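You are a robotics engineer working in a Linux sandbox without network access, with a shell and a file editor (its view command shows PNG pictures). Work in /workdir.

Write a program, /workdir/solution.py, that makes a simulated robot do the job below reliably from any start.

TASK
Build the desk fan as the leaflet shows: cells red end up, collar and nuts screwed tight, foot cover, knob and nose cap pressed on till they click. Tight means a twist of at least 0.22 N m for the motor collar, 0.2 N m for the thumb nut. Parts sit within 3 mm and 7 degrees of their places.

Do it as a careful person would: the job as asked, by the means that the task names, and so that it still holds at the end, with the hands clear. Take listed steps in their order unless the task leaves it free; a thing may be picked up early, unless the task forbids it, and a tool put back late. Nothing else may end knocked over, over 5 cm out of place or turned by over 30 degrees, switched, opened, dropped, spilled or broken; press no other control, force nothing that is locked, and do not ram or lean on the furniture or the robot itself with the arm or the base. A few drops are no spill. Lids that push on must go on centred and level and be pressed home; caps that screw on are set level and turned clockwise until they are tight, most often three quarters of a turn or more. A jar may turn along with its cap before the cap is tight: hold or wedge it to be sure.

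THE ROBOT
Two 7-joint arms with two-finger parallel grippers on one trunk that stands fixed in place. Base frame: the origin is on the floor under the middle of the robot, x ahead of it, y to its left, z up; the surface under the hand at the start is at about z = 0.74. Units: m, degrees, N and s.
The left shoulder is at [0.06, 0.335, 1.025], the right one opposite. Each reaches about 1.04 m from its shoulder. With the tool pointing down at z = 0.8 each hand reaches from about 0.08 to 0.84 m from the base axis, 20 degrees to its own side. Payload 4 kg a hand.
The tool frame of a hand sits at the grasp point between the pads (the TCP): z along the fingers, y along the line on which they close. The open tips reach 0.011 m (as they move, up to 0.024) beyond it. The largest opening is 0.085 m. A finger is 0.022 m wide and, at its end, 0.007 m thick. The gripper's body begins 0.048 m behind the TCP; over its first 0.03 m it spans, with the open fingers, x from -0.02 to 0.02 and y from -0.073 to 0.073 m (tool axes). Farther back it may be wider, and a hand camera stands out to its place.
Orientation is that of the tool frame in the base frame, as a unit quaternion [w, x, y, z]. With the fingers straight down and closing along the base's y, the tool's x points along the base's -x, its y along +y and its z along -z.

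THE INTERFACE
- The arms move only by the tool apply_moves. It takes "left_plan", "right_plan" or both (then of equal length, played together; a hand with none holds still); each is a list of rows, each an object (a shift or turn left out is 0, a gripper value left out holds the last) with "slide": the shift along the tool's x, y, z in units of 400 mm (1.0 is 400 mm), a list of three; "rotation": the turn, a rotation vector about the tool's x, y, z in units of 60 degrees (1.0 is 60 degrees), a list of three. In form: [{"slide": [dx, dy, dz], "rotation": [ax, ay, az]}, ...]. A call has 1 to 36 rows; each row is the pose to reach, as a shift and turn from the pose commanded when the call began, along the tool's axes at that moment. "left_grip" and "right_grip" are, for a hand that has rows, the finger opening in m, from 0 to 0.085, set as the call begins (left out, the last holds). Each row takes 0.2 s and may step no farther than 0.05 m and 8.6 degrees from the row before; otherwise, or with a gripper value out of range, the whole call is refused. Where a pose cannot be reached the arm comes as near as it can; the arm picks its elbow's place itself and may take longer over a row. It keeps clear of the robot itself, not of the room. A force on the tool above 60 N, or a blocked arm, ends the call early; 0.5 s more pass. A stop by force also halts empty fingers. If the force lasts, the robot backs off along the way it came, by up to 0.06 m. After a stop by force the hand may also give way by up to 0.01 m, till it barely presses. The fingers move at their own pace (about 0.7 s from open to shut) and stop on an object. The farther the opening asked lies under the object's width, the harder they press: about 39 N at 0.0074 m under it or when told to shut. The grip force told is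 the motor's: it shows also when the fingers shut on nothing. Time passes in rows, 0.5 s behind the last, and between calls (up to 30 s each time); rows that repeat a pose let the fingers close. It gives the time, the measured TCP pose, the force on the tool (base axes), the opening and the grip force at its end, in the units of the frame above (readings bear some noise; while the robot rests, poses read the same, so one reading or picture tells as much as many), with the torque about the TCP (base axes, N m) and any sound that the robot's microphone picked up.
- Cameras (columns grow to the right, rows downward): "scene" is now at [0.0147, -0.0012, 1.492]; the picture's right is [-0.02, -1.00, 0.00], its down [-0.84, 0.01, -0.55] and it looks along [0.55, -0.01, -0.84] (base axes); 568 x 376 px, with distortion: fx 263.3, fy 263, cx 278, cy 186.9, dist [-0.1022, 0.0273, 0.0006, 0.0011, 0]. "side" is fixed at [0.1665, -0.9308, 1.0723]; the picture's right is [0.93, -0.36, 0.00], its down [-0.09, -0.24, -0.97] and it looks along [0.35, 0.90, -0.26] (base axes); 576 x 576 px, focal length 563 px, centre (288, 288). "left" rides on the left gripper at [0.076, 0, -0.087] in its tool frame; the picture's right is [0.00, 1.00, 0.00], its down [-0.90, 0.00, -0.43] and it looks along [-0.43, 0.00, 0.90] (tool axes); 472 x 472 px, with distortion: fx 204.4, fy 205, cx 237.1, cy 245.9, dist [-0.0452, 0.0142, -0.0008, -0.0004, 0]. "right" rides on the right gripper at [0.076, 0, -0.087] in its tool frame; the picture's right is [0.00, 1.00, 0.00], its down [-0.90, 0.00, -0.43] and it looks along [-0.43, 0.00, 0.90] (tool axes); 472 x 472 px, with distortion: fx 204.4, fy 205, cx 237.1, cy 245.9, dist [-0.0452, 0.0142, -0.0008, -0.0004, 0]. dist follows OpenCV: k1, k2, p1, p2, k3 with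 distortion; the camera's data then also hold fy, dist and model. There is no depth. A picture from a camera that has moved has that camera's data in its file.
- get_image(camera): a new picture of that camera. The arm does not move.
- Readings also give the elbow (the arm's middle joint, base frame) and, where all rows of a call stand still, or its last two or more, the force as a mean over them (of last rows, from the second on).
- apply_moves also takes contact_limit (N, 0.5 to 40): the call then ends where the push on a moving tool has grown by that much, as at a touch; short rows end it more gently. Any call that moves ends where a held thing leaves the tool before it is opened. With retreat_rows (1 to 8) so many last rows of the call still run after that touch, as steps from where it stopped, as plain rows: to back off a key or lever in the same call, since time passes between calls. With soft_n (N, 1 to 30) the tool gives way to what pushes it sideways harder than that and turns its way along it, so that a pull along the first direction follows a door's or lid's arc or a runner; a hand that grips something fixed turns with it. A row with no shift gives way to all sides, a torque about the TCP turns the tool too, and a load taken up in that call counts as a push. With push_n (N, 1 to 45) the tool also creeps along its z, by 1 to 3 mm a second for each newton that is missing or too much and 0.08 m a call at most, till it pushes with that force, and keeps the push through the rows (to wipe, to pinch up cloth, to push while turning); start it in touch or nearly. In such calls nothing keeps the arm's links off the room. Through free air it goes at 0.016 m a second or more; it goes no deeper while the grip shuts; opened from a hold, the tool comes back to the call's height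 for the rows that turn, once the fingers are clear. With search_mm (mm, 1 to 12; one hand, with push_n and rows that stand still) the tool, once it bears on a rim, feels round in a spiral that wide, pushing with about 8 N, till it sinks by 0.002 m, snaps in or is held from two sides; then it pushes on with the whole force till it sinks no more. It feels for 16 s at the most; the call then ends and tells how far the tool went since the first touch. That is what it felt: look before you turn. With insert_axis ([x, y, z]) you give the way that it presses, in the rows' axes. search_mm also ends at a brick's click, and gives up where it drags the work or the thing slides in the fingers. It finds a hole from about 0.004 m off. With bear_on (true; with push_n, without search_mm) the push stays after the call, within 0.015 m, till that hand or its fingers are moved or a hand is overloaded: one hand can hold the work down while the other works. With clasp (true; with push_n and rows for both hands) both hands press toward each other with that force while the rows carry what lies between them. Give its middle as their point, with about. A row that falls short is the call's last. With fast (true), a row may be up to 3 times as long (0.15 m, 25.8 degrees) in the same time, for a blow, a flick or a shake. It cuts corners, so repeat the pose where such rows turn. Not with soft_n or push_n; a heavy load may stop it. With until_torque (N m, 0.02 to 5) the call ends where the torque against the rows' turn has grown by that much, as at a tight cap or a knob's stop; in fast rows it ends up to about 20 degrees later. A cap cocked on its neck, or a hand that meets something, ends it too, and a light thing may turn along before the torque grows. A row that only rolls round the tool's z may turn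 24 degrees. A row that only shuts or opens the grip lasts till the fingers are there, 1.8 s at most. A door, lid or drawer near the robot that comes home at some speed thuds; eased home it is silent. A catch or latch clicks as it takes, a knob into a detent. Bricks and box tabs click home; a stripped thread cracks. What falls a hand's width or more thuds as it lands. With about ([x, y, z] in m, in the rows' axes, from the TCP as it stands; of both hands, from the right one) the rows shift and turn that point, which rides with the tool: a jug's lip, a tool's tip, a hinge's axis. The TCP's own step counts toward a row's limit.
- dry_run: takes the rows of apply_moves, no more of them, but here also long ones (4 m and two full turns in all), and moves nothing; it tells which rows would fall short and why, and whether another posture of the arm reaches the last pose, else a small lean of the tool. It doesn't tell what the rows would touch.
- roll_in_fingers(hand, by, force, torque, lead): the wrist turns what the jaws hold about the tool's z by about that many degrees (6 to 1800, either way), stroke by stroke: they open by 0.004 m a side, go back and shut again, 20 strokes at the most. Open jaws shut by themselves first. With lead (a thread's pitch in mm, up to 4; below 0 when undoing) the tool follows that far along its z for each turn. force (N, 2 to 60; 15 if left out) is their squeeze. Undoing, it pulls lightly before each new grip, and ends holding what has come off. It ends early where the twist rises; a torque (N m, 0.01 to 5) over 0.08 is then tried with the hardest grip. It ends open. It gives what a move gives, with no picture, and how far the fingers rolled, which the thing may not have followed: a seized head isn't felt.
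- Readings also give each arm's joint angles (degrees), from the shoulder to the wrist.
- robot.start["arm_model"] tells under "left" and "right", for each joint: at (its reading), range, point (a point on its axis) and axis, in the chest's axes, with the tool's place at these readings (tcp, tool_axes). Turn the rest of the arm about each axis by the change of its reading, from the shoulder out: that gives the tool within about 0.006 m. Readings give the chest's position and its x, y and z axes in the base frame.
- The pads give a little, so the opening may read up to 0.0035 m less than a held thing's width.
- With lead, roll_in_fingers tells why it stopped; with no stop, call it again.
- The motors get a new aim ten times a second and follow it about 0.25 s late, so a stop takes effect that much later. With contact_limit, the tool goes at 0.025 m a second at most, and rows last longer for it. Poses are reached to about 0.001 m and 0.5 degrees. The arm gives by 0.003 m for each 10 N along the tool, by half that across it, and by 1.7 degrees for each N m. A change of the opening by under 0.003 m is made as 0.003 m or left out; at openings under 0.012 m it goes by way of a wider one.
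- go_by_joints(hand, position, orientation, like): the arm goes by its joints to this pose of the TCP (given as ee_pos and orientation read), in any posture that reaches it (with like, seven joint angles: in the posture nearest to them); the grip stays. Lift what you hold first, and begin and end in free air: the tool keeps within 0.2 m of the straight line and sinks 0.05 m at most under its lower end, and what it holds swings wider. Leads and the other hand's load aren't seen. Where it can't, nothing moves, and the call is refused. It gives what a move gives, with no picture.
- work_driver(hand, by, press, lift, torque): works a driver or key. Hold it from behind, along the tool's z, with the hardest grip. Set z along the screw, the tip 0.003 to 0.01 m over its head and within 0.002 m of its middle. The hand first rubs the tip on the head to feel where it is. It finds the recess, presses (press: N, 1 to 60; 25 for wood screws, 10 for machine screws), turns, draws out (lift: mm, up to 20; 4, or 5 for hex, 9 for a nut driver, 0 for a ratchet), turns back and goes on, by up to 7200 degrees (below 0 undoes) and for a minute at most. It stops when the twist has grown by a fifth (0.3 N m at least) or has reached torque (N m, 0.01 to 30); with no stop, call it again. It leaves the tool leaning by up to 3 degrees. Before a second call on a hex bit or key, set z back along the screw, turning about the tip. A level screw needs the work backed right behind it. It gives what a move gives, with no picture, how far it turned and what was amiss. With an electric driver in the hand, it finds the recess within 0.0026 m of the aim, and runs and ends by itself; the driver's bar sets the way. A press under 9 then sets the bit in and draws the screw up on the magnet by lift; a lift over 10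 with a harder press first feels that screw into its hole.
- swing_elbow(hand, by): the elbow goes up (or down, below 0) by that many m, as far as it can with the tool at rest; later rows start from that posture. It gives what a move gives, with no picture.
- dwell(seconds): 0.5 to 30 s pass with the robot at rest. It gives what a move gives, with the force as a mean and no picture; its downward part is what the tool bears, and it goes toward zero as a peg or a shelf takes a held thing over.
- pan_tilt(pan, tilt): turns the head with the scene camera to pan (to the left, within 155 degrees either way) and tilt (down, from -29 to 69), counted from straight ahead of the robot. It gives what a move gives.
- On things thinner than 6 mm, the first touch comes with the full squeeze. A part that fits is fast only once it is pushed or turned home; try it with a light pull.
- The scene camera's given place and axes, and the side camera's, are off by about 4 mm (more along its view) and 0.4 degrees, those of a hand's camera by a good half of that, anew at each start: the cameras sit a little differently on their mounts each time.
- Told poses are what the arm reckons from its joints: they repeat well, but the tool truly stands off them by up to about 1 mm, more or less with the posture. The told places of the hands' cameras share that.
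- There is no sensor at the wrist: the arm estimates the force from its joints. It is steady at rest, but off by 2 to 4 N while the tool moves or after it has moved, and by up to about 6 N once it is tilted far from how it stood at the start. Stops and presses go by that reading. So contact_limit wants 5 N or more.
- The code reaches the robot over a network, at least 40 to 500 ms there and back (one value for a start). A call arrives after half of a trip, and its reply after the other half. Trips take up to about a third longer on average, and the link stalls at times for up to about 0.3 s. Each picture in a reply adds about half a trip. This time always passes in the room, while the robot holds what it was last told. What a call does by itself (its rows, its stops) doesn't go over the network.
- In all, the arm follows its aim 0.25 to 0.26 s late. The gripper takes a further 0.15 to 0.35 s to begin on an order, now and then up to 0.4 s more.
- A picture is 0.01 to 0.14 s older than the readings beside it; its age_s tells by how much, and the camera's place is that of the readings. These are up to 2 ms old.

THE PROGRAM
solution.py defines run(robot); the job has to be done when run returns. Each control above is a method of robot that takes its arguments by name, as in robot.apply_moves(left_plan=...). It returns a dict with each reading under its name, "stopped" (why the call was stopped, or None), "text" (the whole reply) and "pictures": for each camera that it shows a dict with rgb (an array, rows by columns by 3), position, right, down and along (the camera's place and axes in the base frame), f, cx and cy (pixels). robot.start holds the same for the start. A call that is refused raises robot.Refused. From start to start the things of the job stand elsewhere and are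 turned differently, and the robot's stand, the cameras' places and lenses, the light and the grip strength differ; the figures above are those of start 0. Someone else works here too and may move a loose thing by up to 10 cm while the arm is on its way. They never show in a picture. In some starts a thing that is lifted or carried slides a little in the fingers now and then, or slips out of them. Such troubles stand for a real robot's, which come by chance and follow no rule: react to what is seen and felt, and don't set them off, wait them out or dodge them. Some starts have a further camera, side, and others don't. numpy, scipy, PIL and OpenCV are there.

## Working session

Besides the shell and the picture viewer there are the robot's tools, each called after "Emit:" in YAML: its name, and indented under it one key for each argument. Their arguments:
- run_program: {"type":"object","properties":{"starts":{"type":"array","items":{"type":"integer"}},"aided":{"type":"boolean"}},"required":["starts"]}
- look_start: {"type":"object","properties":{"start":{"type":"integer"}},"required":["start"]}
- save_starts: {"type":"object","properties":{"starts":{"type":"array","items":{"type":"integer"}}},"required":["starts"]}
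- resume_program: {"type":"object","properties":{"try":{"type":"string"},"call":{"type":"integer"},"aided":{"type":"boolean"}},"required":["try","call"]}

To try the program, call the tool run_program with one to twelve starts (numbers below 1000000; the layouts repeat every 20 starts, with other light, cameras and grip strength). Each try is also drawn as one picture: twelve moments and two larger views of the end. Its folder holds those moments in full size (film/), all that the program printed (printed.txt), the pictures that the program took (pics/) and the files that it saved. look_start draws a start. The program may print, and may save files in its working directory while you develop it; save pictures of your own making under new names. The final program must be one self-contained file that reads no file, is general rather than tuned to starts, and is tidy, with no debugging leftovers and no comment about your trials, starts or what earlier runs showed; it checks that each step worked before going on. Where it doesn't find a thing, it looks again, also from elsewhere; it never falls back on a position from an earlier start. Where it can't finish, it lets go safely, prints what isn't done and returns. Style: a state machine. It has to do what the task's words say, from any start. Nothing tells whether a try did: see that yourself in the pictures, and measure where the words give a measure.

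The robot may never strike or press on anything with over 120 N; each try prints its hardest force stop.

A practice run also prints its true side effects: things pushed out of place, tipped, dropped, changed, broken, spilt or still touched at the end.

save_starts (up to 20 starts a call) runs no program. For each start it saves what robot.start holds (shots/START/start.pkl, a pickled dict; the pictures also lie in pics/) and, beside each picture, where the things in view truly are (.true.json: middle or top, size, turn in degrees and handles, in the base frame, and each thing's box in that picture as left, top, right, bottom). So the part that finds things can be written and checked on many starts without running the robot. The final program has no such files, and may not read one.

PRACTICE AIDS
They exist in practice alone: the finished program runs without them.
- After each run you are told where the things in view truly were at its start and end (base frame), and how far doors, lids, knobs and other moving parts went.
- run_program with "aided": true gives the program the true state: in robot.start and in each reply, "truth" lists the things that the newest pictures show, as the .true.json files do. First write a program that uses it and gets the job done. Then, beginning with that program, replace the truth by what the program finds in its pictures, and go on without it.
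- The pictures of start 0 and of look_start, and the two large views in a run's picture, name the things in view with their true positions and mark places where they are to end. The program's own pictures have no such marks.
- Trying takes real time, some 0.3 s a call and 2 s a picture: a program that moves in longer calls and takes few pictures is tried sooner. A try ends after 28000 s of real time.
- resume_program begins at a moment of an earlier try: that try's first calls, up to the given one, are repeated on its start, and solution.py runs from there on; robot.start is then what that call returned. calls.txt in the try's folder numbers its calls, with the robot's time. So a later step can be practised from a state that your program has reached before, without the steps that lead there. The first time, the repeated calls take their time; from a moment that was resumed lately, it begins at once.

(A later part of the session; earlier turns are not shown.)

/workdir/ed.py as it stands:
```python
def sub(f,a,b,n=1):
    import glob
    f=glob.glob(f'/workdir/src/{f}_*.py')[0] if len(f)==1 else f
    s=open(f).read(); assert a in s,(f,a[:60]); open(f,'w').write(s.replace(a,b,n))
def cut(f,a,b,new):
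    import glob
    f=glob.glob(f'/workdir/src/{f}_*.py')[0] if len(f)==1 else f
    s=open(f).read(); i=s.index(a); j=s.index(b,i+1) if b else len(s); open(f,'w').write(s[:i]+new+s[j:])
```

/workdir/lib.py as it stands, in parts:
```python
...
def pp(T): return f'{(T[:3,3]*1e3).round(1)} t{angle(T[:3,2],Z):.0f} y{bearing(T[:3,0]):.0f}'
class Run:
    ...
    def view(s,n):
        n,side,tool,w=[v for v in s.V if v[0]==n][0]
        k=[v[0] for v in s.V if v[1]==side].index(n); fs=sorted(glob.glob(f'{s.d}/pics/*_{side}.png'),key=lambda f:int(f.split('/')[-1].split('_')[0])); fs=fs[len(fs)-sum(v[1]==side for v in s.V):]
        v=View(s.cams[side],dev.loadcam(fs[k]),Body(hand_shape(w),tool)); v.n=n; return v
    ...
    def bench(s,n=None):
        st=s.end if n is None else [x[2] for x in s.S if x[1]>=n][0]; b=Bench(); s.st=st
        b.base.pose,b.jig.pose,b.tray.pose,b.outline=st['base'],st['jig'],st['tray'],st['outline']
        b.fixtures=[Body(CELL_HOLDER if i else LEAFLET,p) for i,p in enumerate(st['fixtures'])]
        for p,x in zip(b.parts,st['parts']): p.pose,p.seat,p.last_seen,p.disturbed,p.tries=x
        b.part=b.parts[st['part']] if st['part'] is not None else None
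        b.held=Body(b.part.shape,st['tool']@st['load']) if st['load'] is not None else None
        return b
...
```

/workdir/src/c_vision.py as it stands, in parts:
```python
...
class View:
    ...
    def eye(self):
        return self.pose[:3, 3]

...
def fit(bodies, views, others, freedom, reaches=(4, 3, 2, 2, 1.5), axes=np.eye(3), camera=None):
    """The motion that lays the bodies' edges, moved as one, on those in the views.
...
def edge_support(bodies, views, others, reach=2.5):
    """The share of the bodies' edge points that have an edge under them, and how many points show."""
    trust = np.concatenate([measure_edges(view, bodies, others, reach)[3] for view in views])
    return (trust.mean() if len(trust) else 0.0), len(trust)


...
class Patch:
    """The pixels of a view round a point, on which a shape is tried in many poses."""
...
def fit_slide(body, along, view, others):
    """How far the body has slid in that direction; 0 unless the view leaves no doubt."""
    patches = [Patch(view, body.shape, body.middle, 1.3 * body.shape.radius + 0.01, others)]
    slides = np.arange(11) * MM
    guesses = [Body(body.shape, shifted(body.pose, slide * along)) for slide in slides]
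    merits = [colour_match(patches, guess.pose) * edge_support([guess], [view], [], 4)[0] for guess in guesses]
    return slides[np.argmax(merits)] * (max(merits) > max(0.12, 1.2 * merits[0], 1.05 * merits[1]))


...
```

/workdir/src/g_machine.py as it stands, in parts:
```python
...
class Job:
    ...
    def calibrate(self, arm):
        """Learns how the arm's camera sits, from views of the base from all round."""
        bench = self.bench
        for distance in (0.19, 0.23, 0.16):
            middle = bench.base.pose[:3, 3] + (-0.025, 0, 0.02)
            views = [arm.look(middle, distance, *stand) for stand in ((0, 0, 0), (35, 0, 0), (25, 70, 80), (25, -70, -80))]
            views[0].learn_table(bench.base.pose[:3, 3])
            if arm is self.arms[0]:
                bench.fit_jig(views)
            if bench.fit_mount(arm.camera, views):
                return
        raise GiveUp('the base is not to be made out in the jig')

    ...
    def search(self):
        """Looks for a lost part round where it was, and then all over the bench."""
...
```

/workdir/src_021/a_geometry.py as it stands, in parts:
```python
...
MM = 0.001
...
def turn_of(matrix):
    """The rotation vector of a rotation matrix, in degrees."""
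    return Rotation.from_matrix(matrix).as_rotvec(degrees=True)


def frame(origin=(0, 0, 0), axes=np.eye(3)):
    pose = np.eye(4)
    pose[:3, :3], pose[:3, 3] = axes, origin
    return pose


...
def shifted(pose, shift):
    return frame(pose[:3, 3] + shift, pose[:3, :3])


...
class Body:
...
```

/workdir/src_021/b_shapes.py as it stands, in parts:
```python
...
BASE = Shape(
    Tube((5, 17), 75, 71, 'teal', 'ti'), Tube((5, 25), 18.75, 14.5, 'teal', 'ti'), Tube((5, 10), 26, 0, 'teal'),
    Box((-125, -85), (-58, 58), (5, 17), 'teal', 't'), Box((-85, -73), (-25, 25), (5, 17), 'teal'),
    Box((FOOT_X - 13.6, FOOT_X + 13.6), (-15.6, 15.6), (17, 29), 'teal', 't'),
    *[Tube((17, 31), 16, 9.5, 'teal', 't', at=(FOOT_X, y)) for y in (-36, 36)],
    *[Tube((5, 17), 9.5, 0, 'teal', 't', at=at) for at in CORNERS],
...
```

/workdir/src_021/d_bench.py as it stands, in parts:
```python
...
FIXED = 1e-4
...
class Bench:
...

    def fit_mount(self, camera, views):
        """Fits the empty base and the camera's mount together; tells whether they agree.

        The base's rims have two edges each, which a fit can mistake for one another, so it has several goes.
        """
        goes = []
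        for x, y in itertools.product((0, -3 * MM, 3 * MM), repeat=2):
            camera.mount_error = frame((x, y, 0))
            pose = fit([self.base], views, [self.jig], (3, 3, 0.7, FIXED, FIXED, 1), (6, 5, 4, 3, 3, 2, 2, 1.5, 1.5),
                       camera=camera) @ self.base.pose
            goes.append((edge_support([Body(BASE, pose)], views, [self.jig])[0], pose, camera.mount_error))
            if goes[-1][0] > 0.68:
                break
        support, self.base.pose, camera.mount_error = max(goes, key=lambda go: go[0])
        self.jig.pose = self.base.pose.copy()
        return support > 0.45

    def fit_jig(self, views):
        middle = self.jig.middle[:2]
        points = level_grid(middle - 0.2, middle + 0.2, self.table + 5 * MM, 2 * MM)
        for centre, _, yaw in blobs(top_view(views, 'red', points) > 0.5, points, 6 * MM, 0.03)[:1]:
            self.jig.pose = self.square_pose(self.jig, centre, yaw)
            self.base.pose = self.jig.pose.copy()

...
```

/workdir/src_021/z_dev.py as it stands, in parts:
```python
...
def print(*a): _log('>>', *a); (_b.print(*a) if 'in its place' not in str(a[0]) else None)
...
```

```bash
cd /workdir && python - <<'EOF'
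exec(open('/workdir/ed.py').read())
sub('c','''    patches = [Patch(view, body.shape, body.middle, 1.3 * body.shape.radius + 0.01, others)]
    slides = np.arange(11) * MM
''','''    patches = [Patch(view, body.shape, body.middle + 6 * MM * along, 1.3 * body.shape.radius + 0.014, others)]
    slides = np.arange(21) * MM
''')
EOF
grep -h '^   mount' runs/021_start*/log.txt runs/017_start*/log.txt | cut -c1-150; ls runs
```

```text
   mount 0.6s [609.6 -90.8 739.6] -0.05 [   0.81 3631.  ] [ 1.  -0.5 -2.6] [-0.18  0.18 -0.15] [-0.04 -0.    4.89]
   mount 1.0s [610.8 -89.1 739.5] 0.03 [   0.78 3539.  ] [0.3 2.5 3.1] [ 0.06 -0.09  0.01] [ 0.01 -0.05  4.85]
   mount 6.6s [662.5  62.4 740.1] -1.27 [   0.21 3620.  ] [-2.3 -1.1 -0.8] [-0.51 -0.22 -0.01] [-0.08  0.02  4.65]
   mount 2.8s [660.5  10.1 740. ] -0.07 [   0.74 3498.  ] [-3.5  2.2  1.6] [ 0.05  0.23 -0.23] [-0.08  0.02  4.64]
   mount 2.0s [659.5  10.5 740.8] -0.13 [   0.82 3628.  ] [-0.6  1.5 -2.7] [ 0.08 -0.06  0.01] [-0.03 -0.    4.65]
   mount 0.4s [ 510.7 -138.5  739.5] 0.32 [   0.81 3608.  ] [1.8 1.  0.1] [-0.08  0.15 -0.27] [-0.04 -0.    4.79]
   mount 1.1s [ 509.7 -139.2  740.4] 0.37 [   0.81 3618.  ] [ 0.5  1.  -3.8] [-0.14  0.25 -0.23] [-0.05 -0.01  4.78]
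   mount 7.6s [ 611.2 -187.8  739.9] -0.25 [   0.57 3576.  ] [ 1.2 -0.8  1.3] [-0.05  0.22  0.68] [-0.08  0.01  4.64]
   mount 12.8s [ 610.1 -189.8  741.4] 0.08 [   0.7 3627. ] [-2.   1.   2.5] [0.08 0.34 0.03] [-0.06  0.02  4.64]
   mount 0.5s [ 660.2 -140.2  740. ] -0.01 [   0.8 3632. ] [-0.9 -1.7  2.5] [-0.02 -0.23 -0.04] [-0.04 -0.02  4.74]
   mount 1.8s [ 659.2 -139.8  740.5] 0.03 [   0.78 3679.  ] [-0.5  0.2 -5.9] [-0.03  0.13  0.  ] [-0.07 -0.01  4.83]
   mount 0.8s [709.8 -40.1 740. ] 0.34 [   0.8 3620. ] [ 0.   0.9 -1. ] [ 0.03 -0.02 -0.34] [-0.02 -0.04  4.67]
   mount 0.8s [709.7 -39.3 740. ] 0.1 [   0.79 3617.  ] [ 1.5  2.5 -3.2] [-0.04 -0.1   0.02] [ 0.01 -0.05  4.74]
   mount 0.9s [ 658.9 -190.5  739.8] -0.23 [   0.82 3632.  ] [-0.3  0.9 -1.4] [ 0.04 -0.08  0.23] [-0.05 -0.02  4.61]
   mount 4.9s [ 660.4 -189.8  740.3] -0.22 [   0.75 3635.  ] [0.9 0.5 4.9] [ 0.08 -0.23  0.18] [-0.06  0.02  4.61]
   mount 0.6s [609.7 -89.5 740. ] 0.36 [   0.81 3579.  ] [-1.1  0.5 -0.9] [-0.23  0.07 -0.53] [-0.09  0.07  4.94]
   mount 0.3s [610.6 -89.4 740.5] 0.04 [   0.77 3570.  ] [ 0.1 -0.6  2. ] [-0.17  0.03  0.08] [-0.05  0.05  4.68]
   mount 1.0s [611.2 -39.3 740.2] -0.15 [   0.8 3647. ] [ 1.5 -0.3 -0.8] [ 0.08 -0.02  0.26] [-0.05  0.07  4.69]
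   mount 4.7s [609.9 -40.3 740.7] 0.11 [   0.74 3537.  ] [-0.4  1.8  3.1] [-0.18  0.03 -0.03] [-0.05  0.05  4.68]
   mount 0.4s [659.4 -89.9 739.8] 0.22 [   0.78 3644.  ] [ 2.4  3.6 -4.4] [ 0.09 -0.01  0.13] [-0.12  0.06  4.9 ]
   mount 0.3s [660.6 -90.2 740.2] -0.09 [   0.81 3582.  ] [2.2 2.  1.1] [ 0.3  -0.04 -0.04] [-0.1   0.08  4.96]
   mount 0.7s [ 609.6 -140.6  739.6] -0.05 [   0.81 3610.  ] [1.5 1.8 1.3] [-0.11  0.04 -0.08] [-0.01 -0.02  4.77]
   mount 0.3s [ 611.  -139.9  740. ] -0.33 [   0.78 3586.  ] [-0.   1.1  3. ] [ 0.26 -0.25  0.23] [-0.06 -0.    4.68]
   mount 0.3s [ 559.5 -189.5  740.3] -0.18 [   0.78 3634.  ] [ 1.4  1.3 -3.5] [-0.14  0.02  0.24] [-0.07  0.02  4.76]
   mount 5.2s [ 560.4 -189.7  740.7] 0.34 [   0.71 3590.  ] [-2.   0.6  5.1] [ 0.02  0.04 -0.24] [-0.02 -0.01  4.55]
   mount 0.3s [609.8 -90.7 740.1] 0.1 [   0.8 3638. ] [ 1.5 -0.6 -3.2] [-0.21  0.15 -0.31] [-0.04 -0.    4.89]
   mount 1.0s [610.8 -89.2 740.3] -0.07 [   0.77 3556.  ] [0.5 2.6 2.4] [ 0.06 -0.14  0.1 ] [ 0.01 -0.05  4.85]
   mount 0.3s [ 659.  -140.1  740.2] 0.18 [   0.77 3663.  ] [-0.1  0.7 -2. ] [-0.08 -0.03 -0.29] [ 0.   -0.07  4.86]
   mount 0.3s [ 660.  -140.7  740.4] -0.2 [   0.71 3650.  ] [ 0.2  0.5 -2.2] [-0.01 -0.24  0.41] [-0.04  0.02  4.75]
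   mount 0.4s [510.2 -90.7 740.2] -0.12 [   0.8 3639. ] [ 0.2  1.4 -3.6] [ 0.04 -0.08 -0.21] [-0.07 -0.    4.51]
   mount 0.8s [510.5 -88.7 739.9] -0.01 [   0.78 3605.  ] [ 1.1 -1.2  1.3] [ 0.07 -0.06 -0.27] [-0.08 -0.01  4.63]
   mount 0.4s [659.3 -40.4 740.4] 0.04 [   0.81 3685.  ] [ 1.8 -0.2 -3.1] [ 0.02 -0.11  0.16] [ 0.02 -0.06  4.81]
   mount 2.2s [660.2 -38.9 740.4] 0.27 [   0.7 3606. ] [ 2.8  1.3 -0.1] [ 0.05 -0.07 -0.21] [-0.02 -0.04  4.89]
   mount 0.5s [611.1 -39.3 740.3] -0.14 [   0.8 3651. ] [ 1.5 -0.3 -0.8] [ 0.08 -0.03  0.26] [-0.05  0.07  4.68]
   mount 1.6s [609.9 -40.3 740.9] 0.11 [   0.74 3536.  ] [-0.4  1.9  3. ] [-0.17  0.04 -0.03] [-0.05  0.05  4.68]
   mount 0.3s [ 659.  -190.1  739.8] 0.25 [   0.81 3624.  ] [-0.  -0.1  1.1] [-0.01 -0.01 -0.17] [-0.05 -0.03  4.71]
   mount 1.1s [ 659.4 -188.3  740.2] 0.39 [   0.79 3670.  ] [-0.8  0.3 -0.3] [ 0.23  0.03 -0.22] [-0.08 -0.01  4.57]
002_start0
003_start0
004_start0
005_start0
006_start0
007_start1
007_start12
007_start2
007_start4
007_start5
007_start7
007_start8
007_start9
008_start1
008_start2
008_start5
008_start7
008_start8
008_start9
009_start0
010_start0
010_start1
010_start5
011_start0
012_start0
013_start0
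014_start0
014_start1
015_start0
016_start0
017_start1
017_start10
017_start2
017_start3
017_start4
017_start5
017_start6
017_start7
018_start1
020_start0
021_start1
021_start11
021_start12
021_start13
021_start14
021_start15
021_start16
021_start4
021_start5
021_start6
021_start8
021_start9
```

```bash
cd /workdir && cat > t9.py <<'EOF'
exec(open('lib.py').read())
for name in sys.argv[1:]:
    r=Run(name)
    for side in ('left','right'):
        ns=[v[0] for v in r.V if v[1]==side][:4]
        if name=='021_start11' and side=='left': ns=[v[0] for v in r.V if v[1]==side][4:8]
        vs=[r.view(n) for n in ns]; cam=r.cams[side]; b=r.bench(0); old=cam.mount_error.copy()
        b.fit_jig(vs) if side=='left' else None
        start=b.base.pose.copy(); out=[]; t=time.time()
        for x,y,z in [(0,0,0)]+[(x,y,z) for x,y,z in itertools.product((0,-3,3),repeat=3) if (x,y,z)!=(0,0,0)]:
            cam.mount_error=frame(np.array((x,y,z))*MM)
            pose=fit([Body(BASE,start)],vs,[b.jig],(3,3,0.7,FIXED,FIXED,1),(6,5,4,3,3,2,2,1.5,1.5),camera=cam)@start
            out.append((edge_support([Body(BASE,pose)],vs,[b.jig])[0],(x,y,z),pose,cam.mount_error))
        best=max(out,key=lambda o:o[0])
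        print(name,side,'start',pp(start),'%.0fs'%(time.time()-t),' '.join('%.0f'%(100*o[0]) for o in out)); print('    best',best[1],pp(best[2]),(best[3][:3,3]*1e3).round(1),turn_of(best[3][:3,:3]),'old',(old[:3,3]*1e3).round(1),turn_of(old[:3,:3]))
EOF
(OMP_NUM_THREADS=1 python t9.py 021_start13 021_start16 021_start9 > /tmp/o1 2>&1 & OMP_NUM_THREADS=1 python t9.py 021_start5 017_start3 017_start10 >/tmp/o2 2>&1; wait); cat /tmp/o1 /tmp/o2
```

```text
021_start13 left start [ 611.1 -188.8  740. ] t0 y0 9s 39 45 45 35 34 49 33 38 31 32 29 28 28 26 27 29 29 26 80 80 80 80 42 80 78 80 41
    best (3, -3, 0) [ 610.3 -189.   739.9] t0 y-0 [ 2.9 -1.   1.3] [-0.03  0.2   0.58] old [ 1.2 -0.8  1.3] [-0.05  0.22  0.68]
021_start13 right start [ 610.1 -189.8  741.4] t0 y0 9s 78 46 78 32 33 78 78 78 78 78 41 78 33 33 78 78 55 78 39 36 78 31 30 30 38 41 30
    best (-3, 3, 3) [ 609.8 -190.   741. ] t0 y0 [-1.4  0.6  3.1] [0.03 0.19 0.1 ] old [-2.   1.   2.5] [0.08 0.34 0.03]
021_start16 left start [ 660.4 -190.7  740. ] t0 y0 9s 82 82 81 82 51 82 76 82 30 82 82 79 82 43 82 41 65 30 82 61 50 43 33 65 31 41 27
    best (-3, -3, 0) [ 658.9 -190.5  739.8] t0 y-0 [-0.4  0.8 -1.4] [ 0.02 -0.07  0.24] old [-0.3  0.9 -1.4] [ 0.04 -0.08  0.23]
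021_start16 right start [ 660.4 -189.8  740.3] t0 y-0 9s 55 39 78 34 31 36 78 47 78 36 31 75 31 31 33 42 39 58 44 37 78 30 28 31 60 42 78
    best (0, 3, 0) [ 660.4 -189.8  740.8] t0 y-0 [0.7 0.1 4.3] [-0.08 -0.2   0.25] old [0.9 0.5 4.9] [ 0.08 -0.23  0.18]
021_start9 left start [ 560.4 -189.8  740. ] t0 y0 9s 78 78 76 78 45 78 76 78 36 44 34 33 35 35 35 34 44 30 78 78 74 78 70 78 77 78 36
    best (0, 0, -3) [ 559.5 -189.5  740.4] t0 y-0 [ 1.4  1.2 -3.6] [-0.15  0.02  0.24] old [ 1.4  1.3 -3.5] [-0.14  0.02  0.24]
021_start9 right start [ 560.4 -189.7  740.7] t0 y0 9s 44 31 72 26 23 28 69 38 72 45 34 72 29 25 29 72 38 71 26 24 26 23 21 25 28 26 29
    best (0, 3, 3) [ 560.4 -189.7  740.8] t0 y0 [-1.9  0.6  5. ] [ 0.01  0.02 -0.28] old [-2.   0.6  5.1] [ 0.02  0.04 -0.24]
021_start5 left start [611.9 -39.3 740. ] t0 y0 9s 80 80 80 80 80 80 39 80 29 33 38 30 30 31 33 32 33 28 80 80 79 80 80 80 31 80 29
    best (0, -3, -3) [611.2 -39.3 740.3] t0 y-0 [ 1.5 -0.4 -0.9] [ 0.07 -0.03  0.25] old [ 1.5 -0.3 -0.8] [ 0.08 -0.02  0.26]
021_start5 right start [609.9 -40.3 740.7] t0 y0 9s 44 32 74 27 24 26 74 46 74 29 28 74 26 26 28 74 34 74 28 26 31 25 23 29 64 37 74
    best (0, 3, 0) [609.9 -40.3 740.9] t0 y0 [-0.4  1.8  2.9] [-0.19  0.03 -0.04] old [-0.4  1.8  3.1] [-0.18  0.03 -0.03]
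017_start3 left start [660.2 -40.  740. ] t0 y0 9s 81 82 51 82 82 81 33 81 29 33 32 31 40 34 38 30 33 27 81 82 49 82 82 81 30 66 29
    best (0, 0, -3) [659.3 -40.4 740.4] t0 y0 [ 1.8 -0.2 -3.2] [ 0.01 -0.11  0.16] old [ 1.8 -0.2 -3.1] [ 0.02 -0.11  0.16]
017_start3 right start [660.2 -38.9 740.4] t0 y0 9s 72 72 72 29 29 72 72 72 48 29 30 26 30 29 30 28 31 28 72 72 72 71 30 72 72 72 71
    best (3, 3, 0) [660.3 -38.8 740.4] t0 y0 [ 2.8  1.1 -0.3] [-0.   -0.1  -0.09] old [ 2.8  1.3 -0.1] [ 0.05 -0.07 -0.21]
017_start10 left start [ 660.  -139.6  740. ] t0 y0 9s 77 77 77 77 41 77 77 77 37 77 77 77 77 34 77 77 77 32 45 33 44 31 33 39 31 30 28
    best (0, 3, -3) [ 659.  -140.1  740.2] t0 y0 [-0.2  0.7 -2.1] [-0.09 -0.03 -0.29] old [-0.1  0.7 -2. ] [-0.08 -0.03 -0.29]
017_start10 right start [ 660.  -140.7  740.4] t0 y-0 8s 71 71 69 71 71 71 71 71 31 71 71 49 70 30 68 27 71 27 71 71 46 71 29 62 37 71 28
    best (-3, 3, -3) [ 660.  -140.7  740.6] t0 y-0 [ 0.2  0.5 -2.5] [-0.03 -0.23  0.41] old [ 0.2  0.5 -2.2] [-0.01 -0.24  0.41]
```

```bash
cd /workdir && python - <<'EOF'
exec(open('/workdir/ed.py').read())
cut('d',"    def fit_mount(self, camera, views):","    def fit_jig",'''    def fit_mount(self, camera, views):
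        """Fits the empty base and the camera's mount together; tells how well they agree.

        The base's rims have two edges each, which a fit can mistake for one another, so it has many goes.
        """
        best = 0, self.base.pose, np.eye(4)
        for step in (3 * MM, 2 * MM):
            _, start, mount = best
            for shift in itertools.product((0, -step, step), repeat=3):
                camera.mount_error = shifted(mount, shift)
                pose = fit([Body(BASE, start)], views, [self.jig], (3, 3, 0.7, FIXED, FIXED, 1),
                           (6, 5, 4, 3, 3, 2, 2, 1.5, 1.5), camera=camera) @ start
                best = max(best, (edge_support([Body(BASE, pose)], views, [self.jig])[0], pose, camera.mount_error),
                           key=lambda go: go[0])
        support, self.base.pose, camera.mount_error = best
        self.jig.pose = self.base.pose.copy()
        return support

''')
sub('g','''        for distance in (0.19, 0.23, 0.16):
''','''        for distance, least_support in ((0.19, 0.66), (0.23, 0.6), (0.16, 0.45)):
''')
sub('g','''            if bench.fit_mount(arm.camera, views):
''','''            if bench.fit_mount(arm.camera, views) > least_support:
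''')
EOF
cat > t9.py <<'EOF'
exec(open('lib.py').read())
for name in sys.argv[1:]:
    r=Run(name); b=r.bench(0)
    for side in ('left','right'):
        ns=[v[0] for v in r.V if v[1]==side][:4]
        vs=[r.view(n) for n in ns]; cam=r.cams[side]; old=cam.mount_error.copy(); cam.mount_error=np.eye(4)
        b.fit_jig(vs) if side=='left' else None
        start=b.base.pose.copy(); t=time.time()
        s=b.fit_mount(cam,vs)
        print(name,side,'start',pp(start),'%.0fs %.2f'%(time.time()-t,s),pp(b.base.pose),(cam.mount_error[:3,3]*1e3).round(1),turn_of(cam.mount_error[:3,:3]),'old',(old[:3,3]*1e3).round(1),turn_of(old[:3,:3]))
EOF
(OMP_NUM_THREADS=1 python t9.py 021_start13 021_start16 021_start9 021_start11 > /tmp/o1 2>&1 & OMP_NUM_THREADS=1 python t9.py 021_start5 017_start3 017_start10 021_start15 >/tmp/o2 2>&1; wait); cat /tmp/o1 /tmp/o2
```

```text
021_start13 left start [ 612.1 -185.8  740. ] t0 y0 17s 0.80 [ 610.3 -189.1  739.8] t0 y-0 [ 2.4 -0.9  1.4] [-0.02  0.25  0.77] old [ 1.2 -0.8  1.3] [-0.05  0.22  0.68]
021_start13 right start [ 610.3 -189.1  739.8] t0 y-0 16s 0.78 [ 609.8 -190.   740.6] t0 y-0 [-1.4  0.6  3.5] [0.05 0.19 0.12] old [-2.   1.   2.5] [0.08 0.34 0.03]
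021_start16 left start [ 660.4 -190.7  740. ] t0 y0 17s 0.82 [ 658.9 -190.5  739.8] t0 y-0 [-0.5  0.9 -1.4] [ 0.03 -0.08  0.32] old [-0.3  0.9 -1.4] [ 0.04 -0.08  0.23]
021_start16 right start [ 658.9 -190.5  739.8] t0 y-0 17s 0.78 [ 660.4 -189.9  740.9] t0 y-0 [0.6 0.1 4.2] [-0.08 -0.21  0.34] old [0.9 0.5 4.9] [ 0.08 -0.23  0.18]
021_start9 left start [ 561.4 -188.8  740. ] t0 y0 18s 0.78 [ 559.5 -189.5  740.6] t0 y-0 [ 1.2  1.2 -3.9] [-0.18  0.03  0.32] old [ 1.4  1.3 -3.5] [-0.14  0.02  0.24]
021_start9 right start [ 559.5 -189.5  740.6] t0 y-0 17s 0.72 [ 560.4 -189.6  740.9] t0 y0 [-1.7  0.6  4.9] [-0.    0.02 -0.36] old [-2.   0.6  5.1] [ 0.02  0.04 -0.24]
021_start11 left start [662.6  63.3 740. ] t0 y-1 18s 0.22 [662.8  63.1 739.7] t0 y-1 [-2.4 -0.1 -2.3] [ 0.13  0.03 -0.05] old [-3.5  2.2  1.6] [ 0.05  0.23 -0.23]
021_start11 right start [662.8  63.1 739.7] t0 y-1 17s 0.22 [661.7  63.9 740.2] t0 y1 [-1.1 -2.8 -3.8] [-0.18  0.17 -0.42] old [-0.6  1.5 -2.7] [ 0.08 -0.06  0.01]
021_start5 left start [610.9 -37.3 740. ] t0 y0 18s 0.81 [611.2 -39.3 740.4] t0 y-0 [ 1.4 -0.3 -0.9] [ 0.08 -0.03  0.34] old [ 1.5 -0.3 -0.8] [ 0.08 -0.02  0.26]
021_start5 right start [611.2 -39.3 740.4] t0 y-0 16s 0.74 [609.9 -40.3 740.9] t0 y0 [-0.4  1.7  2.8] [-0.22  0.03 -0.05] old [-0.4  1.8  3.1] [-0.18  0.03 -0.03]
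017_start3 left start [660.2 -39.  740. ] t0 y0 16s 0.82 [659.3 -40.4 740.6] t0 y-0 [ 1.8 -0.2 -3.5] [-0.   -0.11  0.21] old [ 1.8 -0.2 -3.1] [ 0.02 -0.11  0.16]
017_start3 right start [659.3 -40.4 740.6] t0 y-0 17s 0.72 [660.3 -38.8 740.5] t0 y0 [ 2.8  1.  -0.4] [-0.01 -0.1  -0.11] old [ 2.8  1.3 -0.1] [ 0.05 -0.07 -0.21]
017_start10 left start [ 660.  -140.6  740. ] t0 y0 17s 0.77 [ 659.  -140.1  740.4] t0 y0 [ 0.   0.6 -2.3] [-0.11 -0.04 -0.37] old [-0.1  0.7 -2. ] [-0.08 -0.03 -0.29]
017_start10 right start [ 659.  -140.1  740.4] t0 y0 17s 0.71 [ 660.  -140.8  740.7] t0 y-0 [-0.   0.5 -2.6] [-0.04 -0.24  0.58] old [ 0.2  0.5 -2.2] [-0.01 -0.24  0.41]
021_start15 left start [710.7 -41.4 740. ] t0 y0 18s 0.80 [709.7 -40.1 739.9] t0 y0 [ 0.2  1.  -0.9] [ 0.05 -0.02 -0.44] old [ 0.   0.9 -1. ] [ 0.03 -0.02 -0.34]
021_start15 right start [709.7 -40.1 739.9] t0 y0 18s 0.80 [709.7 -39.3 740.2] t0 y0 [ 1.6  2.5 -3.5] [-0.06 -0.13  0.  ] old [ 1.5  2.5 -3.2] [-0.04 -0.1   0.02]
```

```bash
cd /workdir && python - <<'EOF'
exec(open('/workdir/ed.py').read())
sub('d',"camera.mount_error = shifted(mount, shift)","camera.mount_error = frame(mount[:3, 3] + shift)")
EOF
grep -n -A42 '^PICK drum' runs/021_start16/log.txt | cut -c1-210 | head -60
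```

```text
227:PICK drum #311 t=624 r=875 
228-   still True [687.    8.2 738.5] t0.0 y89 c0.86 e0.65 n538 h0 m0.56 TRUTH d=[-1.  -0.8 -1.5] tilt 0 yaw -91.0 z [0.74, 0.796]
229-      #314 6 {'contact_limit': 8} [669.8  78.4 802.6] w 0.0183 F [-1.0, 0.7, 0.8] T [-0.1, -0.16, 0.19]  
230-   load [-2.7 -1.9 18.5] [-1.1  0.8  2.1] w 0.0037 [  0.2 366. ] TRUTH d=[-6.4 -0.8 -1.5] tilt 0 yaw -88.0 z [0.74, 0.797]
231-CARRY drum #317 t=634 r=882 
232-   load [-2.7 -2.1 18.3] [-0.9  1.   2.4] w 0.0037 [  0.28 370.  ] TRUTH d=[-6.5 -0.4 -1.9] tilt 1 yaw -85.0 z [0.852, 0.91]
233-   base [ 659.5 -189.6  739.9] -0.4 [  0.45 489.  ]
234-INSERT drum #319 t=638 r=888 
235-      #321 23 {'contact_limit': 6} [ 640.6 -122.6  901. ] w 0.0037 F [0.6, 0.5, -0.2] T [-0.21, 0.01, 0.07]  row 4: the force on the tool changed by as much as was asked
236-      #322 2 {'push_n': 8, 'search_mm': 4} [ 637.8 -125.7  878.8] w 0.0037 F [-0.6, 0.8, 3.3] T [-0.06, 0.0, 0.15]  row 2: it sank and bears again, or is held from two sides the left tool went since the fir
237-      #324 16 {'contact_limit': 6} [ 637.8 -125.7  878.9] w 0.0037 F [-2.8, 0.5, 2.0] T [0.07, -0.11, 0.27]  row 3: the force on the tool changed by as much as was asked
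238-      #325 2 {'push_n': 20, 'search_mm': 4} [ 636.  -122.5  877.8] w 0.0037 F [-1.6, 1.8, 13.0] T [-0.13, -0.04, 0.14]   the left tool went since the first touch: [-0.0021, 0.0033, -0.001]
239-      #327 16 {'contact_limit': 6} [ 634.9 -122.5  877. ] w 0.0037 F [-0.1, 1.5, -0.7] T [-0.17, -0.2, 0.22]  row 3: the force on the tool changed by as much as was asked
240-BACK_OFF drum #327 t=672 r=968 gap 55.2
241-CARRY drum #328 t=673 r=971 
242-   load [-1.9 -1.8 18.2] [-0.8  1.5  2.7] w 0.0037 [  0.24 370.  ] TRUTH d=[-7.1 -0.4 -1.8] tilt 1 yaw -84.0 z [0.848, 0.91]
243-   base [ 658.4 -189.2  740. ] -0.05 [  0.45 482.  ]
244-INSERT drum #330 t=675 r=974 
245-      #332 23 {'contact_limit': 6} [ 637.7 -121.3  900.8] w 0.0037 F [-0.8, 0.2, 0.7] T [0.08, 0.09, 0.13]  row 4: the force on the tool changed by as much as was asked
246-      #333 2 {'push_n': 8, 'search_mm': 4} [ 638.3 -117.2  820.6] w 0.0037 F [0.9, 0.2, -0.9] T [-0.04, 0.3, 0.08]   the left tool went since the first touch: [0.0006, 0.0045, -0.0802]
247-      #335 2 {'contact_limit': 6} [ 638.3 -117.1  820.6] w 0.0037 F [1.0, -0.2, -0.5] T [-0.02, 0.29, 0.1]  
248-RELEASE drum #335 t=690 r=1009 gap -1.0
249-CHECK drum #336 t=692 r=1010 
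250->> The drum is in its place.
251-   check choose [ 659.5 -188.2  756.4] t1.5 y91 c0.72 e0.22 n1213 h0 m0.14 off [ 0.9  0.3 -1.1] TRUTH d=[-6.6 -5.2 -0.5] tilt 0 yaw -84.0 z [0.758, 0.814]
252-LOOK front guard #341 t=699 r=1016 
253-   locate front guard [557.9 194.1 738.6] t0.2 y77 c0.99 e0.82 n1300 h0 m0.80 TRUTH d=[-1.1  0.1 -1.4] tilt 0 yaw -12.0 z [0.74, 0.754]
254-MAKE_PLAN front guard #345 t=706 r=1021 
255-   plan 0.2s left seat 0 cost 2.1 w36 tip [-5.   0.  10.4] | lean 30 tw 4 op 50 fall 0.0 c 0.8 [557.9 194.1 738.6] t0.2 y167 | lean 30 tw 50 op 50 fall 0.0 c 0.9 [ 658.4 -189.2  813.7] t0.0 y180
256-PICK front guard #345 t=706 r=1021 
257-   still True [557.8 194.2 738.4] t0.2 y167 c0.99 e0.62 n392 h0 m0.61 TRUTH d=[-1.2  0.3 -1.6] tilt 0 yaw -12.0 z [0.74, 0.754]
258-      #348 4 {'contact_limit': 8} [551.6 195.4 768.6] w 0.0505 F [0.2, -1.1, 1.8] T [0.11, 0.1, 0.15]  
259-   load [-6.3 -0.3 21.5] [0.2 0.1 0.1] w 0.036 [  0.82 380.  ] TRUTH d=[-1.4  0.5 -1.6] tilt 0 yaw -12.0 z [0.74, 0.754]
260-CARRY front guard #351 t=714 r=1028 
261-   load [-5.8 -0.5 21.8] [0.2 0.2 0.1] w 0.036 [  0.72 381.  ] TRUTH d=[-0.7 -0.1 -2.2] tilt 0 yaw 0.0 z [0.853, 0.868]
262-   base [ 657.2 -189.   740. ] -0.42 [  0.32 377.  ]
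263-INSERT front guard #353 t=720 r=1034 
264-      #355 9 {'contact_limit': 6} [ 651.5 -189.8  843. ] w 0.036 F [2.7, -0.4, 1.7] T [0.09, 0.12, 0.18]  row 9: the force on the tool changed by as much as was asked
265-RELEASE front guard #355 t=725 r=1044 gap -1.5
266-CHECK front guard #356 t=726 r=1047 
267->> The front guard is in its place.
268-   check choose [ 657.6 -190.2  812.6] t0.1 y180 c0.78 e0.78 n1246 h0 m0.52 off [ 0.4 -1.2 -1.1] TRUTH d=[-1.8  1.  -0.3] tilt 0 yaw 0.0 z [0.814, 0.828]
269-LOOK bush #361 t=733 r=1053 
```

```bash
cd /workdir && python - <<'EOF'
import re,glob,collections,numpy as np
S=collections.defaultdict(list)
for f in glob.glob('runs/021_*/log.txt'):
    kind=None; n=0
    for l in open(f):
        m=re.match(r'CHECK (.*?) #(\d+)',l)
        if m: kind=m.group(1); n=int(m.group(2))
        if l.startswith('   check choose') and n<700:
            m=re.search(r' c(\S+) e(\S+) n(\d+) h\S+ m(\S+) off \[(.*?)\]',l); S[kind].append([float(m.group(i)) for i in (1,2,4)]+[float(x) for x in m.group(5).split()])
for k,v in S.items():
    v=np.array(v); print(f'{k:14s}',len(v),'merit',np.sort(v[:,2])[:5],'med',np.median(v[:,2]),'xy max %.1f'%np.hypot(v[:,3],v[:,4]).max(),'z',v[:,5].min(),v[:,5].max())
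EOF
grep -h '^   check look' runs/021_*/log.txt | wc -l; for s in 1 8 9 11 14 15; do echo == $s; grep -E '^(>>|BACK_OFF|DROPPED|SEARCH)' runs/021_start$s/log.txt | grep -v 'in its place' | head -8 | cut -c1-150; done
```

```text
motor          12 merit [0.28 0.28 0.29 0.29 0.29] med 0.29 xy max 1.4 z -2.7 0.6
motor collar   12 merit [0.3  0.3  0.37 0.37 0.38] med 0.39 xy max 1.4 z -0.5 2.6
speed switch   10 merit [0.18 0.21 0.22 0.22 0.23] med 0.245 xy max 1.9 z -1.3 1.6
cell           22 merit [0.26 0.3  0.3  0.32 0.32] med 0.345 xy max 2.8 z -2.1 1.1
foot cover     10 merit [0.59 0.66 0.69 0.73 0.73] med 0.745 xy max 1.5 z -2.0 0.1
speed knob     10 merit [0.57 0.58 0.59 0.62 0.63] med 0.63 xy max 0.9 z -0.6 0.8
rotor          10 merit [0.42 0.45 0.47 0.48 0.48] med 0.48 xy max 1.5 z -1.9 0.7
nose cap       10 merit [0.64 0.66 0.67 0.75 0.76] med 0.76 xy max 1.3 z -0.1 1.8
drum           10 merit [0.14 0.27 0.52 0.55 0.55] med 0.555 xy max 1.6 z -1.1 0.6
front guard    9 merit [0.52 0.56 0.59 0.61 0.64] med 0.64 xy max 2.7 z -1.5 -0.3
bush           35 merit [0.4  0.4  0.41 0.43 0.43] med 0.46 xy max 2.5 z -0.7 2.5
thumb nut      15 merit [0.35 0.36 0.37 0.37 0.38] med 0.39 xy max 1.7 z -1.6 2.4
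38
== 1
>> The cell has slid in the fingers.
>> The foot cover has slid in the fingers.
DROPPED front guard #323 t=692 r=978 
>> The front guard has slipped out of the fingers.
BACK_OFF front guard #323 t=692 r=978 
DROPPED thumb nut #3225 t=7279 r=27328 
>> The thumb nut has slipped out of the fingers.
BACK_OFF thumb nut #3225 t=7279 r=27328 
== 8
DROPPED motor collar #99 t=259 r=484 
>> The motor collar has slipped out of the fingers.
BACK_OFF motor collar #99 t=259 r=484 
>> The foot cover has slid in the fingers.
DROPPED thumb nut #1112 t=2198 r=6274 
>> The thumb nut has slipped out of the fingers.
BACK_OFF thumb nut #1112 t=2198 r=6274 
DROPPED thumb nut #1954 t=3693 r=12653 
== 9
DROPPED motor collar #101 t=257 r=537 
>> The motor collar has slipped out of the fingers.
BACK_OFF motor collar #101 t=257 r=537 
BACK_OFF speed switch #561 t=968 r=1383 gap 22.0
BACK_OFF speed switch #572 t=1013 r=1448 gap 22.4
>> Blocked: the hand leans on something
BACK_OFF speed switch #591 t=1040 r=1477 gap 23.0
>> Blocked: the hand leans on something
== 11
>> The foot cover has slid in the fingers.
DROPPED thumb nut #819 t=1921 r=5050 
>> The thumb nut has slipped out of the fingers.
BACK_OFF thumb nut #819 t=1921 r=5050 
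>> Blocked: stopped in row 4 (right hand): the held thing left the tool; the commanded pose is now the measured one
BACK_OFF thumb nut #820 t=1923 r=5056 
DROPPED thumb nut #867 t=2029 r=5325 
>> The thumb nut has slipped out of the fingers.
== 14
>> The cell has slid in the fingers.
BACK_OFF cell #144 t=389 r=672 gap 8.3
>> The cell has slid in the fingers.
DROPPED foot cover #205 t=508 r=781 
>> The foot cover has slipped out of the fingers.
BACK_OFF foot cover #205 t=508 r=781 
SEARCH foot cover #222 t=541 r=816 
>> The foot cover has slid in the fingers.
== 15
>> The foot cover has slid in the fingers.
>> The foot cover has slid in the fingers.
DROPPED front guard #394 t=813 r=1226 
>> The front guard has slipped out of the fingers.
BACK_OFF front guard #394 t=813 r=1226 
DROPPED thumb nut #1127 t=2208 r=6090 
>> The thumb nut has slipped out of the fingers.
BACK_OFF thumb nut #1127 t=2208 r=6090 
```

```bash
cd /workdir && grep -n -A34 '^INSERT motor collar' runs/021_start9/log.txt | cut -c1-230 | head -44; echo; grep -n -A22 '^INSERT motor collar' runs/021_start8/log.txt | cut -c1-230 | head -24
```

```text
45:INSERT motor collar #70 t=166 r=387 
46-      #72 5 {'contact_limit': 6} [ 560.7 -189.2  794.3] w 0.0476 F [0.7, -0.7, 1.4] T [-0.19, 0.17, 0.19]  row 4: the force on the tool changed by as much as was asked
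47-SCREW motor collar #72 t=169 r=391 gap 5.6
48-   twist 0.18 gap 4.9
49-      #91 32 {'until_torque': 0.5} [ 561.8 -190.1  793.9] w 0.0444 F [0.3, 2.8, -0.8] T [-0.2, 0.13, -0.18]  row 23: the torque grew by the amount asked
50-   twist 0.77 gap 5.2
51-      #97 2 {'until_torque': 0.5} [ 562.9 -191.8  793.9] w 0.0444 F [1.6, 0.7, -0.5] T [0.01, -0.28, -0.22]  row 2: the torque grew by the amount asked
52-      #101 2 {} [ 562.  -191.4  800.6] w 0.0048 F [-1.0, -1.7, 6.1] T [0.09, 0.0, 0.03]  row 2: the held thing left the tool
53-DROPPED motor collar #101 t=257 r=537 
54->> The motor collar has slipped out of the fingers.
55-BACK_OFF motor collar #101 t=257 r=537 
56-LOOK motor collar #102 t=258 r=540 
57-   search motor collar 5.6s: [ 562.4 -190.   767. ] t1.7 y-90 c0.67 e0.47 n548 h0 m0.27
58-   locate motor collar [ 562.4 -190.   767. ] t1.7 y-90 c0.68 e0.47 n548 h0 m0.32 TRUTH d=[0.2 0.  1. ] tilt 3 yaw -64.0 z [0.764, 0.782]
59-MAKE_PLAN motor collar #112 t=273 r=559 
60-   plan 0.5s right seat 0 cost 0.1 w48 tip [0. 0. 2.] | lean 2 tw -16 op 62 fall 0.0 c 0.0 [ 562.4 -190.   767. ] t1.7 y-180 | lean 0 tw -1 op 62 fall 0.0 c 0.0 [ 560.2 -190.5  760.9] t0.0 y-165
61-PICK motor collar #112 t=273 r=559 
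62-   still True [ 562.7 -190.   766.7] t2.6 y-180 c0.69 e0.35 n146 h0 m0.24 TRUTH d=[0.4 0.  0.6] tilt 3 yaw -64.0 z [0.764, 0.782]
63-      #115 5 {'contact_limit': 8} [ 562.1 -190.1  789.8] w 0.0624 F [-0.1, 2.1, 0.0] T [-0.31, -0.09, 0.13]  
64-   load [-0.4  0.8 15.3] [-0.   0.   0.1] w 0.0476 [  0.25 146.  ] TRUTH d=[ 0.3 -0.7  0.6] tilt 3 yaw -64.0 z [0.764, 0.782]
65-SCREW motor collar #117 t=285 r=568 gap 5.7
66-      #118 5 {'until_torque': 0.5} [ 561.9 -189.1  789.9] w 0.048 F [0.0, 1.9, 0.3] T [-0.01, 0.08, -0.18]  row 2: the torque grew by the amount asked
67-   twist 0.80 gap 5.8
68-      #124 2 {'until_torque': 0.5} [ 562.8 -190.2  789.9] w 0.0476 F [-0.7, 0.3, 0.0] T [-0.04, -0.1, 0.21]  row 2: the torque grew by the amount asked
69-   twist 0.83 gap 5.6
70-RELEASE motor collar #129 t=298 r=588 gap 5.6
71-CHECK motor collar #130 t=300 r=589 
72-   check look [ 563.2 -190.5  766.7] t3.4 y135 c0.69 e0.57 n287 h0 m0.33 off [ 0.9  0.5 -0.9] TRUTH d=[-0.1 -1.   1.5] tilt 3 yaw -67.0 z [0.764, 0.782]
73-LOOK motor collar #135 t=307 r=595 
74-   search motor collar 8.9s: [ 563.2 -190.6  766.4] t2.8 y176 c0.70 e0.50 n551 h0 m0.29
75-   locate motor collar [ 563.2 -190.6  766.4] t2.8 y176 c0.68 e0.50 n551 h0 m0.34 TRUTH d=[ 0.9 -0.5  0.4] tilt 3 yaw -67.0 z [0.764, 0.782]
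76-MAKE_PLAN motor collar #144 t=319 r=614 
77-   plan 0.5s right seat 0 cost 0.1 w48 tip [0. 0. 2.] | lean 3 tw -21 op 62 fall 0.0 c 0.1 [ 563.2 -190.6  766.4] t2.8 y176 | lean 0 tw -1 op 62 fall 0.0 c 0.0 [ 560.2 -190.5  760.9] t0.0 y-165
78-PICK motor collar #144 t=319 r=615 
79-   still True [ 563.2 -190.8  766.5] t2.9 y176 c0.69 e0.36 n146 h0 m0.25 TRUTH d=[ 0.9 -0.7  0.5] tilt 3 yaw -67.0 z [0.764, 0.782]
--
101:INSERT motor collar #184 t=385 r=686 
102-      #186 5 {'contact_limit': 6} [ 560.8 -189.4  788.2] w 0.0476 F [0.0, 0.9, -2.5] T [-0.18, -0.01, 0.22]  row 5: the force on the tool changed by as much as was asked
103-SCREW motor collar #186 t=389 r=690 gap 3.4
104-      #187 15 {'until_torque': 0.5} [ 561.9 -189.9  788.8] w 0.048 F [0.3, 0.4, -2.4] T [-0.08, -0.02, 0.1]  row 8: the torque grew by the amount asked
105-   twist 0.58 gap 3.8
106-   twist 0.67 gap 3.7
107-RELEASE motor collar #198 t=402 r=711 gap 3.7
108-CHECK motor collar #199 t=404 r=713 

47:INSERT motor collar #70 t=167 r=334 
48-      #72 5 {'contact_limit': 6} [ 611.4 -139.4  794. ] w 0.0476 F [-0.5, -1.2, 1.8] T [-0.16, 0.18, -0.04]  row 4: the force on the tool changed by as much as was asked
49-SCREW motor collar #72 t=170 r=338 gap 6.4
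50-      #85 32 {'until_torque': 0.5} [ 611.5 -140.   795. ] w 0.0448 F [1.9, -1.5, 0.9] T [-0.39, 0.17, 0.07]  row 24: the torque grew by the amount asked
51-   twist 0.78 gap 6.4
52-   twist 0.28 gap 5.5
53-      #97 4 {'until_torque': 0.5} [ 611.1 -138.6  794.5] w 0.0444 F [0.5, 1.4, 0.0] T [-0.09, 0.26, -0.19]  row 3: the torque grew by the amount asked
54-      #99 2 {} [ 611.7 -138.6  799.4] w 0.01 F [-5.5, -3.4, 3.0] T [0.1, -0.07, -0.16]  row 2: the held thing left the tool
55-DROPPED motor collar #99 t=259 r=484 
56->> The motor collar has slipped out of the fingers.
57-BACK_OFF motor collar #99 t=259 r=484 
58-LOOK motor collar #100 t=261 r=486 
59-   search motor collar 4.1s: [ 611.1 -139.5  760.3] t0.6 y0 c0.68 e0.60 n547 h0 m0.34
60-   locate motor collar [ 611.1 -139.5  760.3] t0.6 y0 c0.71 e0.60 n547 h0 m0.42 TRUTH d=[0.1 0.6 0.3] tilt 0 yaw -151.0 z [0.76, 0.775]
61-MAKE_PLAN motor collar #110 t=277 r=506 
62-   plan 0.5s right seat 0 cost 0.1 w48 tip [0. 0. 2.] | lean 1 tw -5 op 62 fall 0.0 c 0.0 [ 611.1 -139.5  760.3] t0.6 y-165 | lean 0 tw -5 op 62 fall 0.0 c 0.0 [ 610.9 -139.2  760. ] t0.0 y-165
63-PICK motor collar #110 t=277 r=506 
64-   still True [ 611.2 -139.3  760.1] t0.5 y-165 c0.76 e0.46 n146 h0 m0.35 TRUTH d=[0.3 0.7 0.1] tilt 0 yaw -151.0 z [0.76, 0.775]
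65-      #113 5 {'contact_limit': 8} [ 611.4 -139.3  782.8] w 0.0624 F [0.0, -0.9, 1.9] T [-0.26, 0.21, 0.05]  
66-   load [ 0.1 -0.4 15.1] [ 0.  -0.1 -0. ] w 0.0464 [  0.4 143. ] TRUTH d=[1.4 0.1 0. ] tilt 0 yaw -151.0 z [0.76, 0.775]
67-SCREW motor collar #115 t=288 r=517 gap 0.0
68-      #116 15 {'until_torque': 0.5} [ 611.1 -139.2  783.1] w 0.0464 F [0.8, 1.4, 1.3] T [-0.29, 0.24, -0.21]  row 2: the torque grew by the amount asked
69-   twist 0.79 gap -0.4
```

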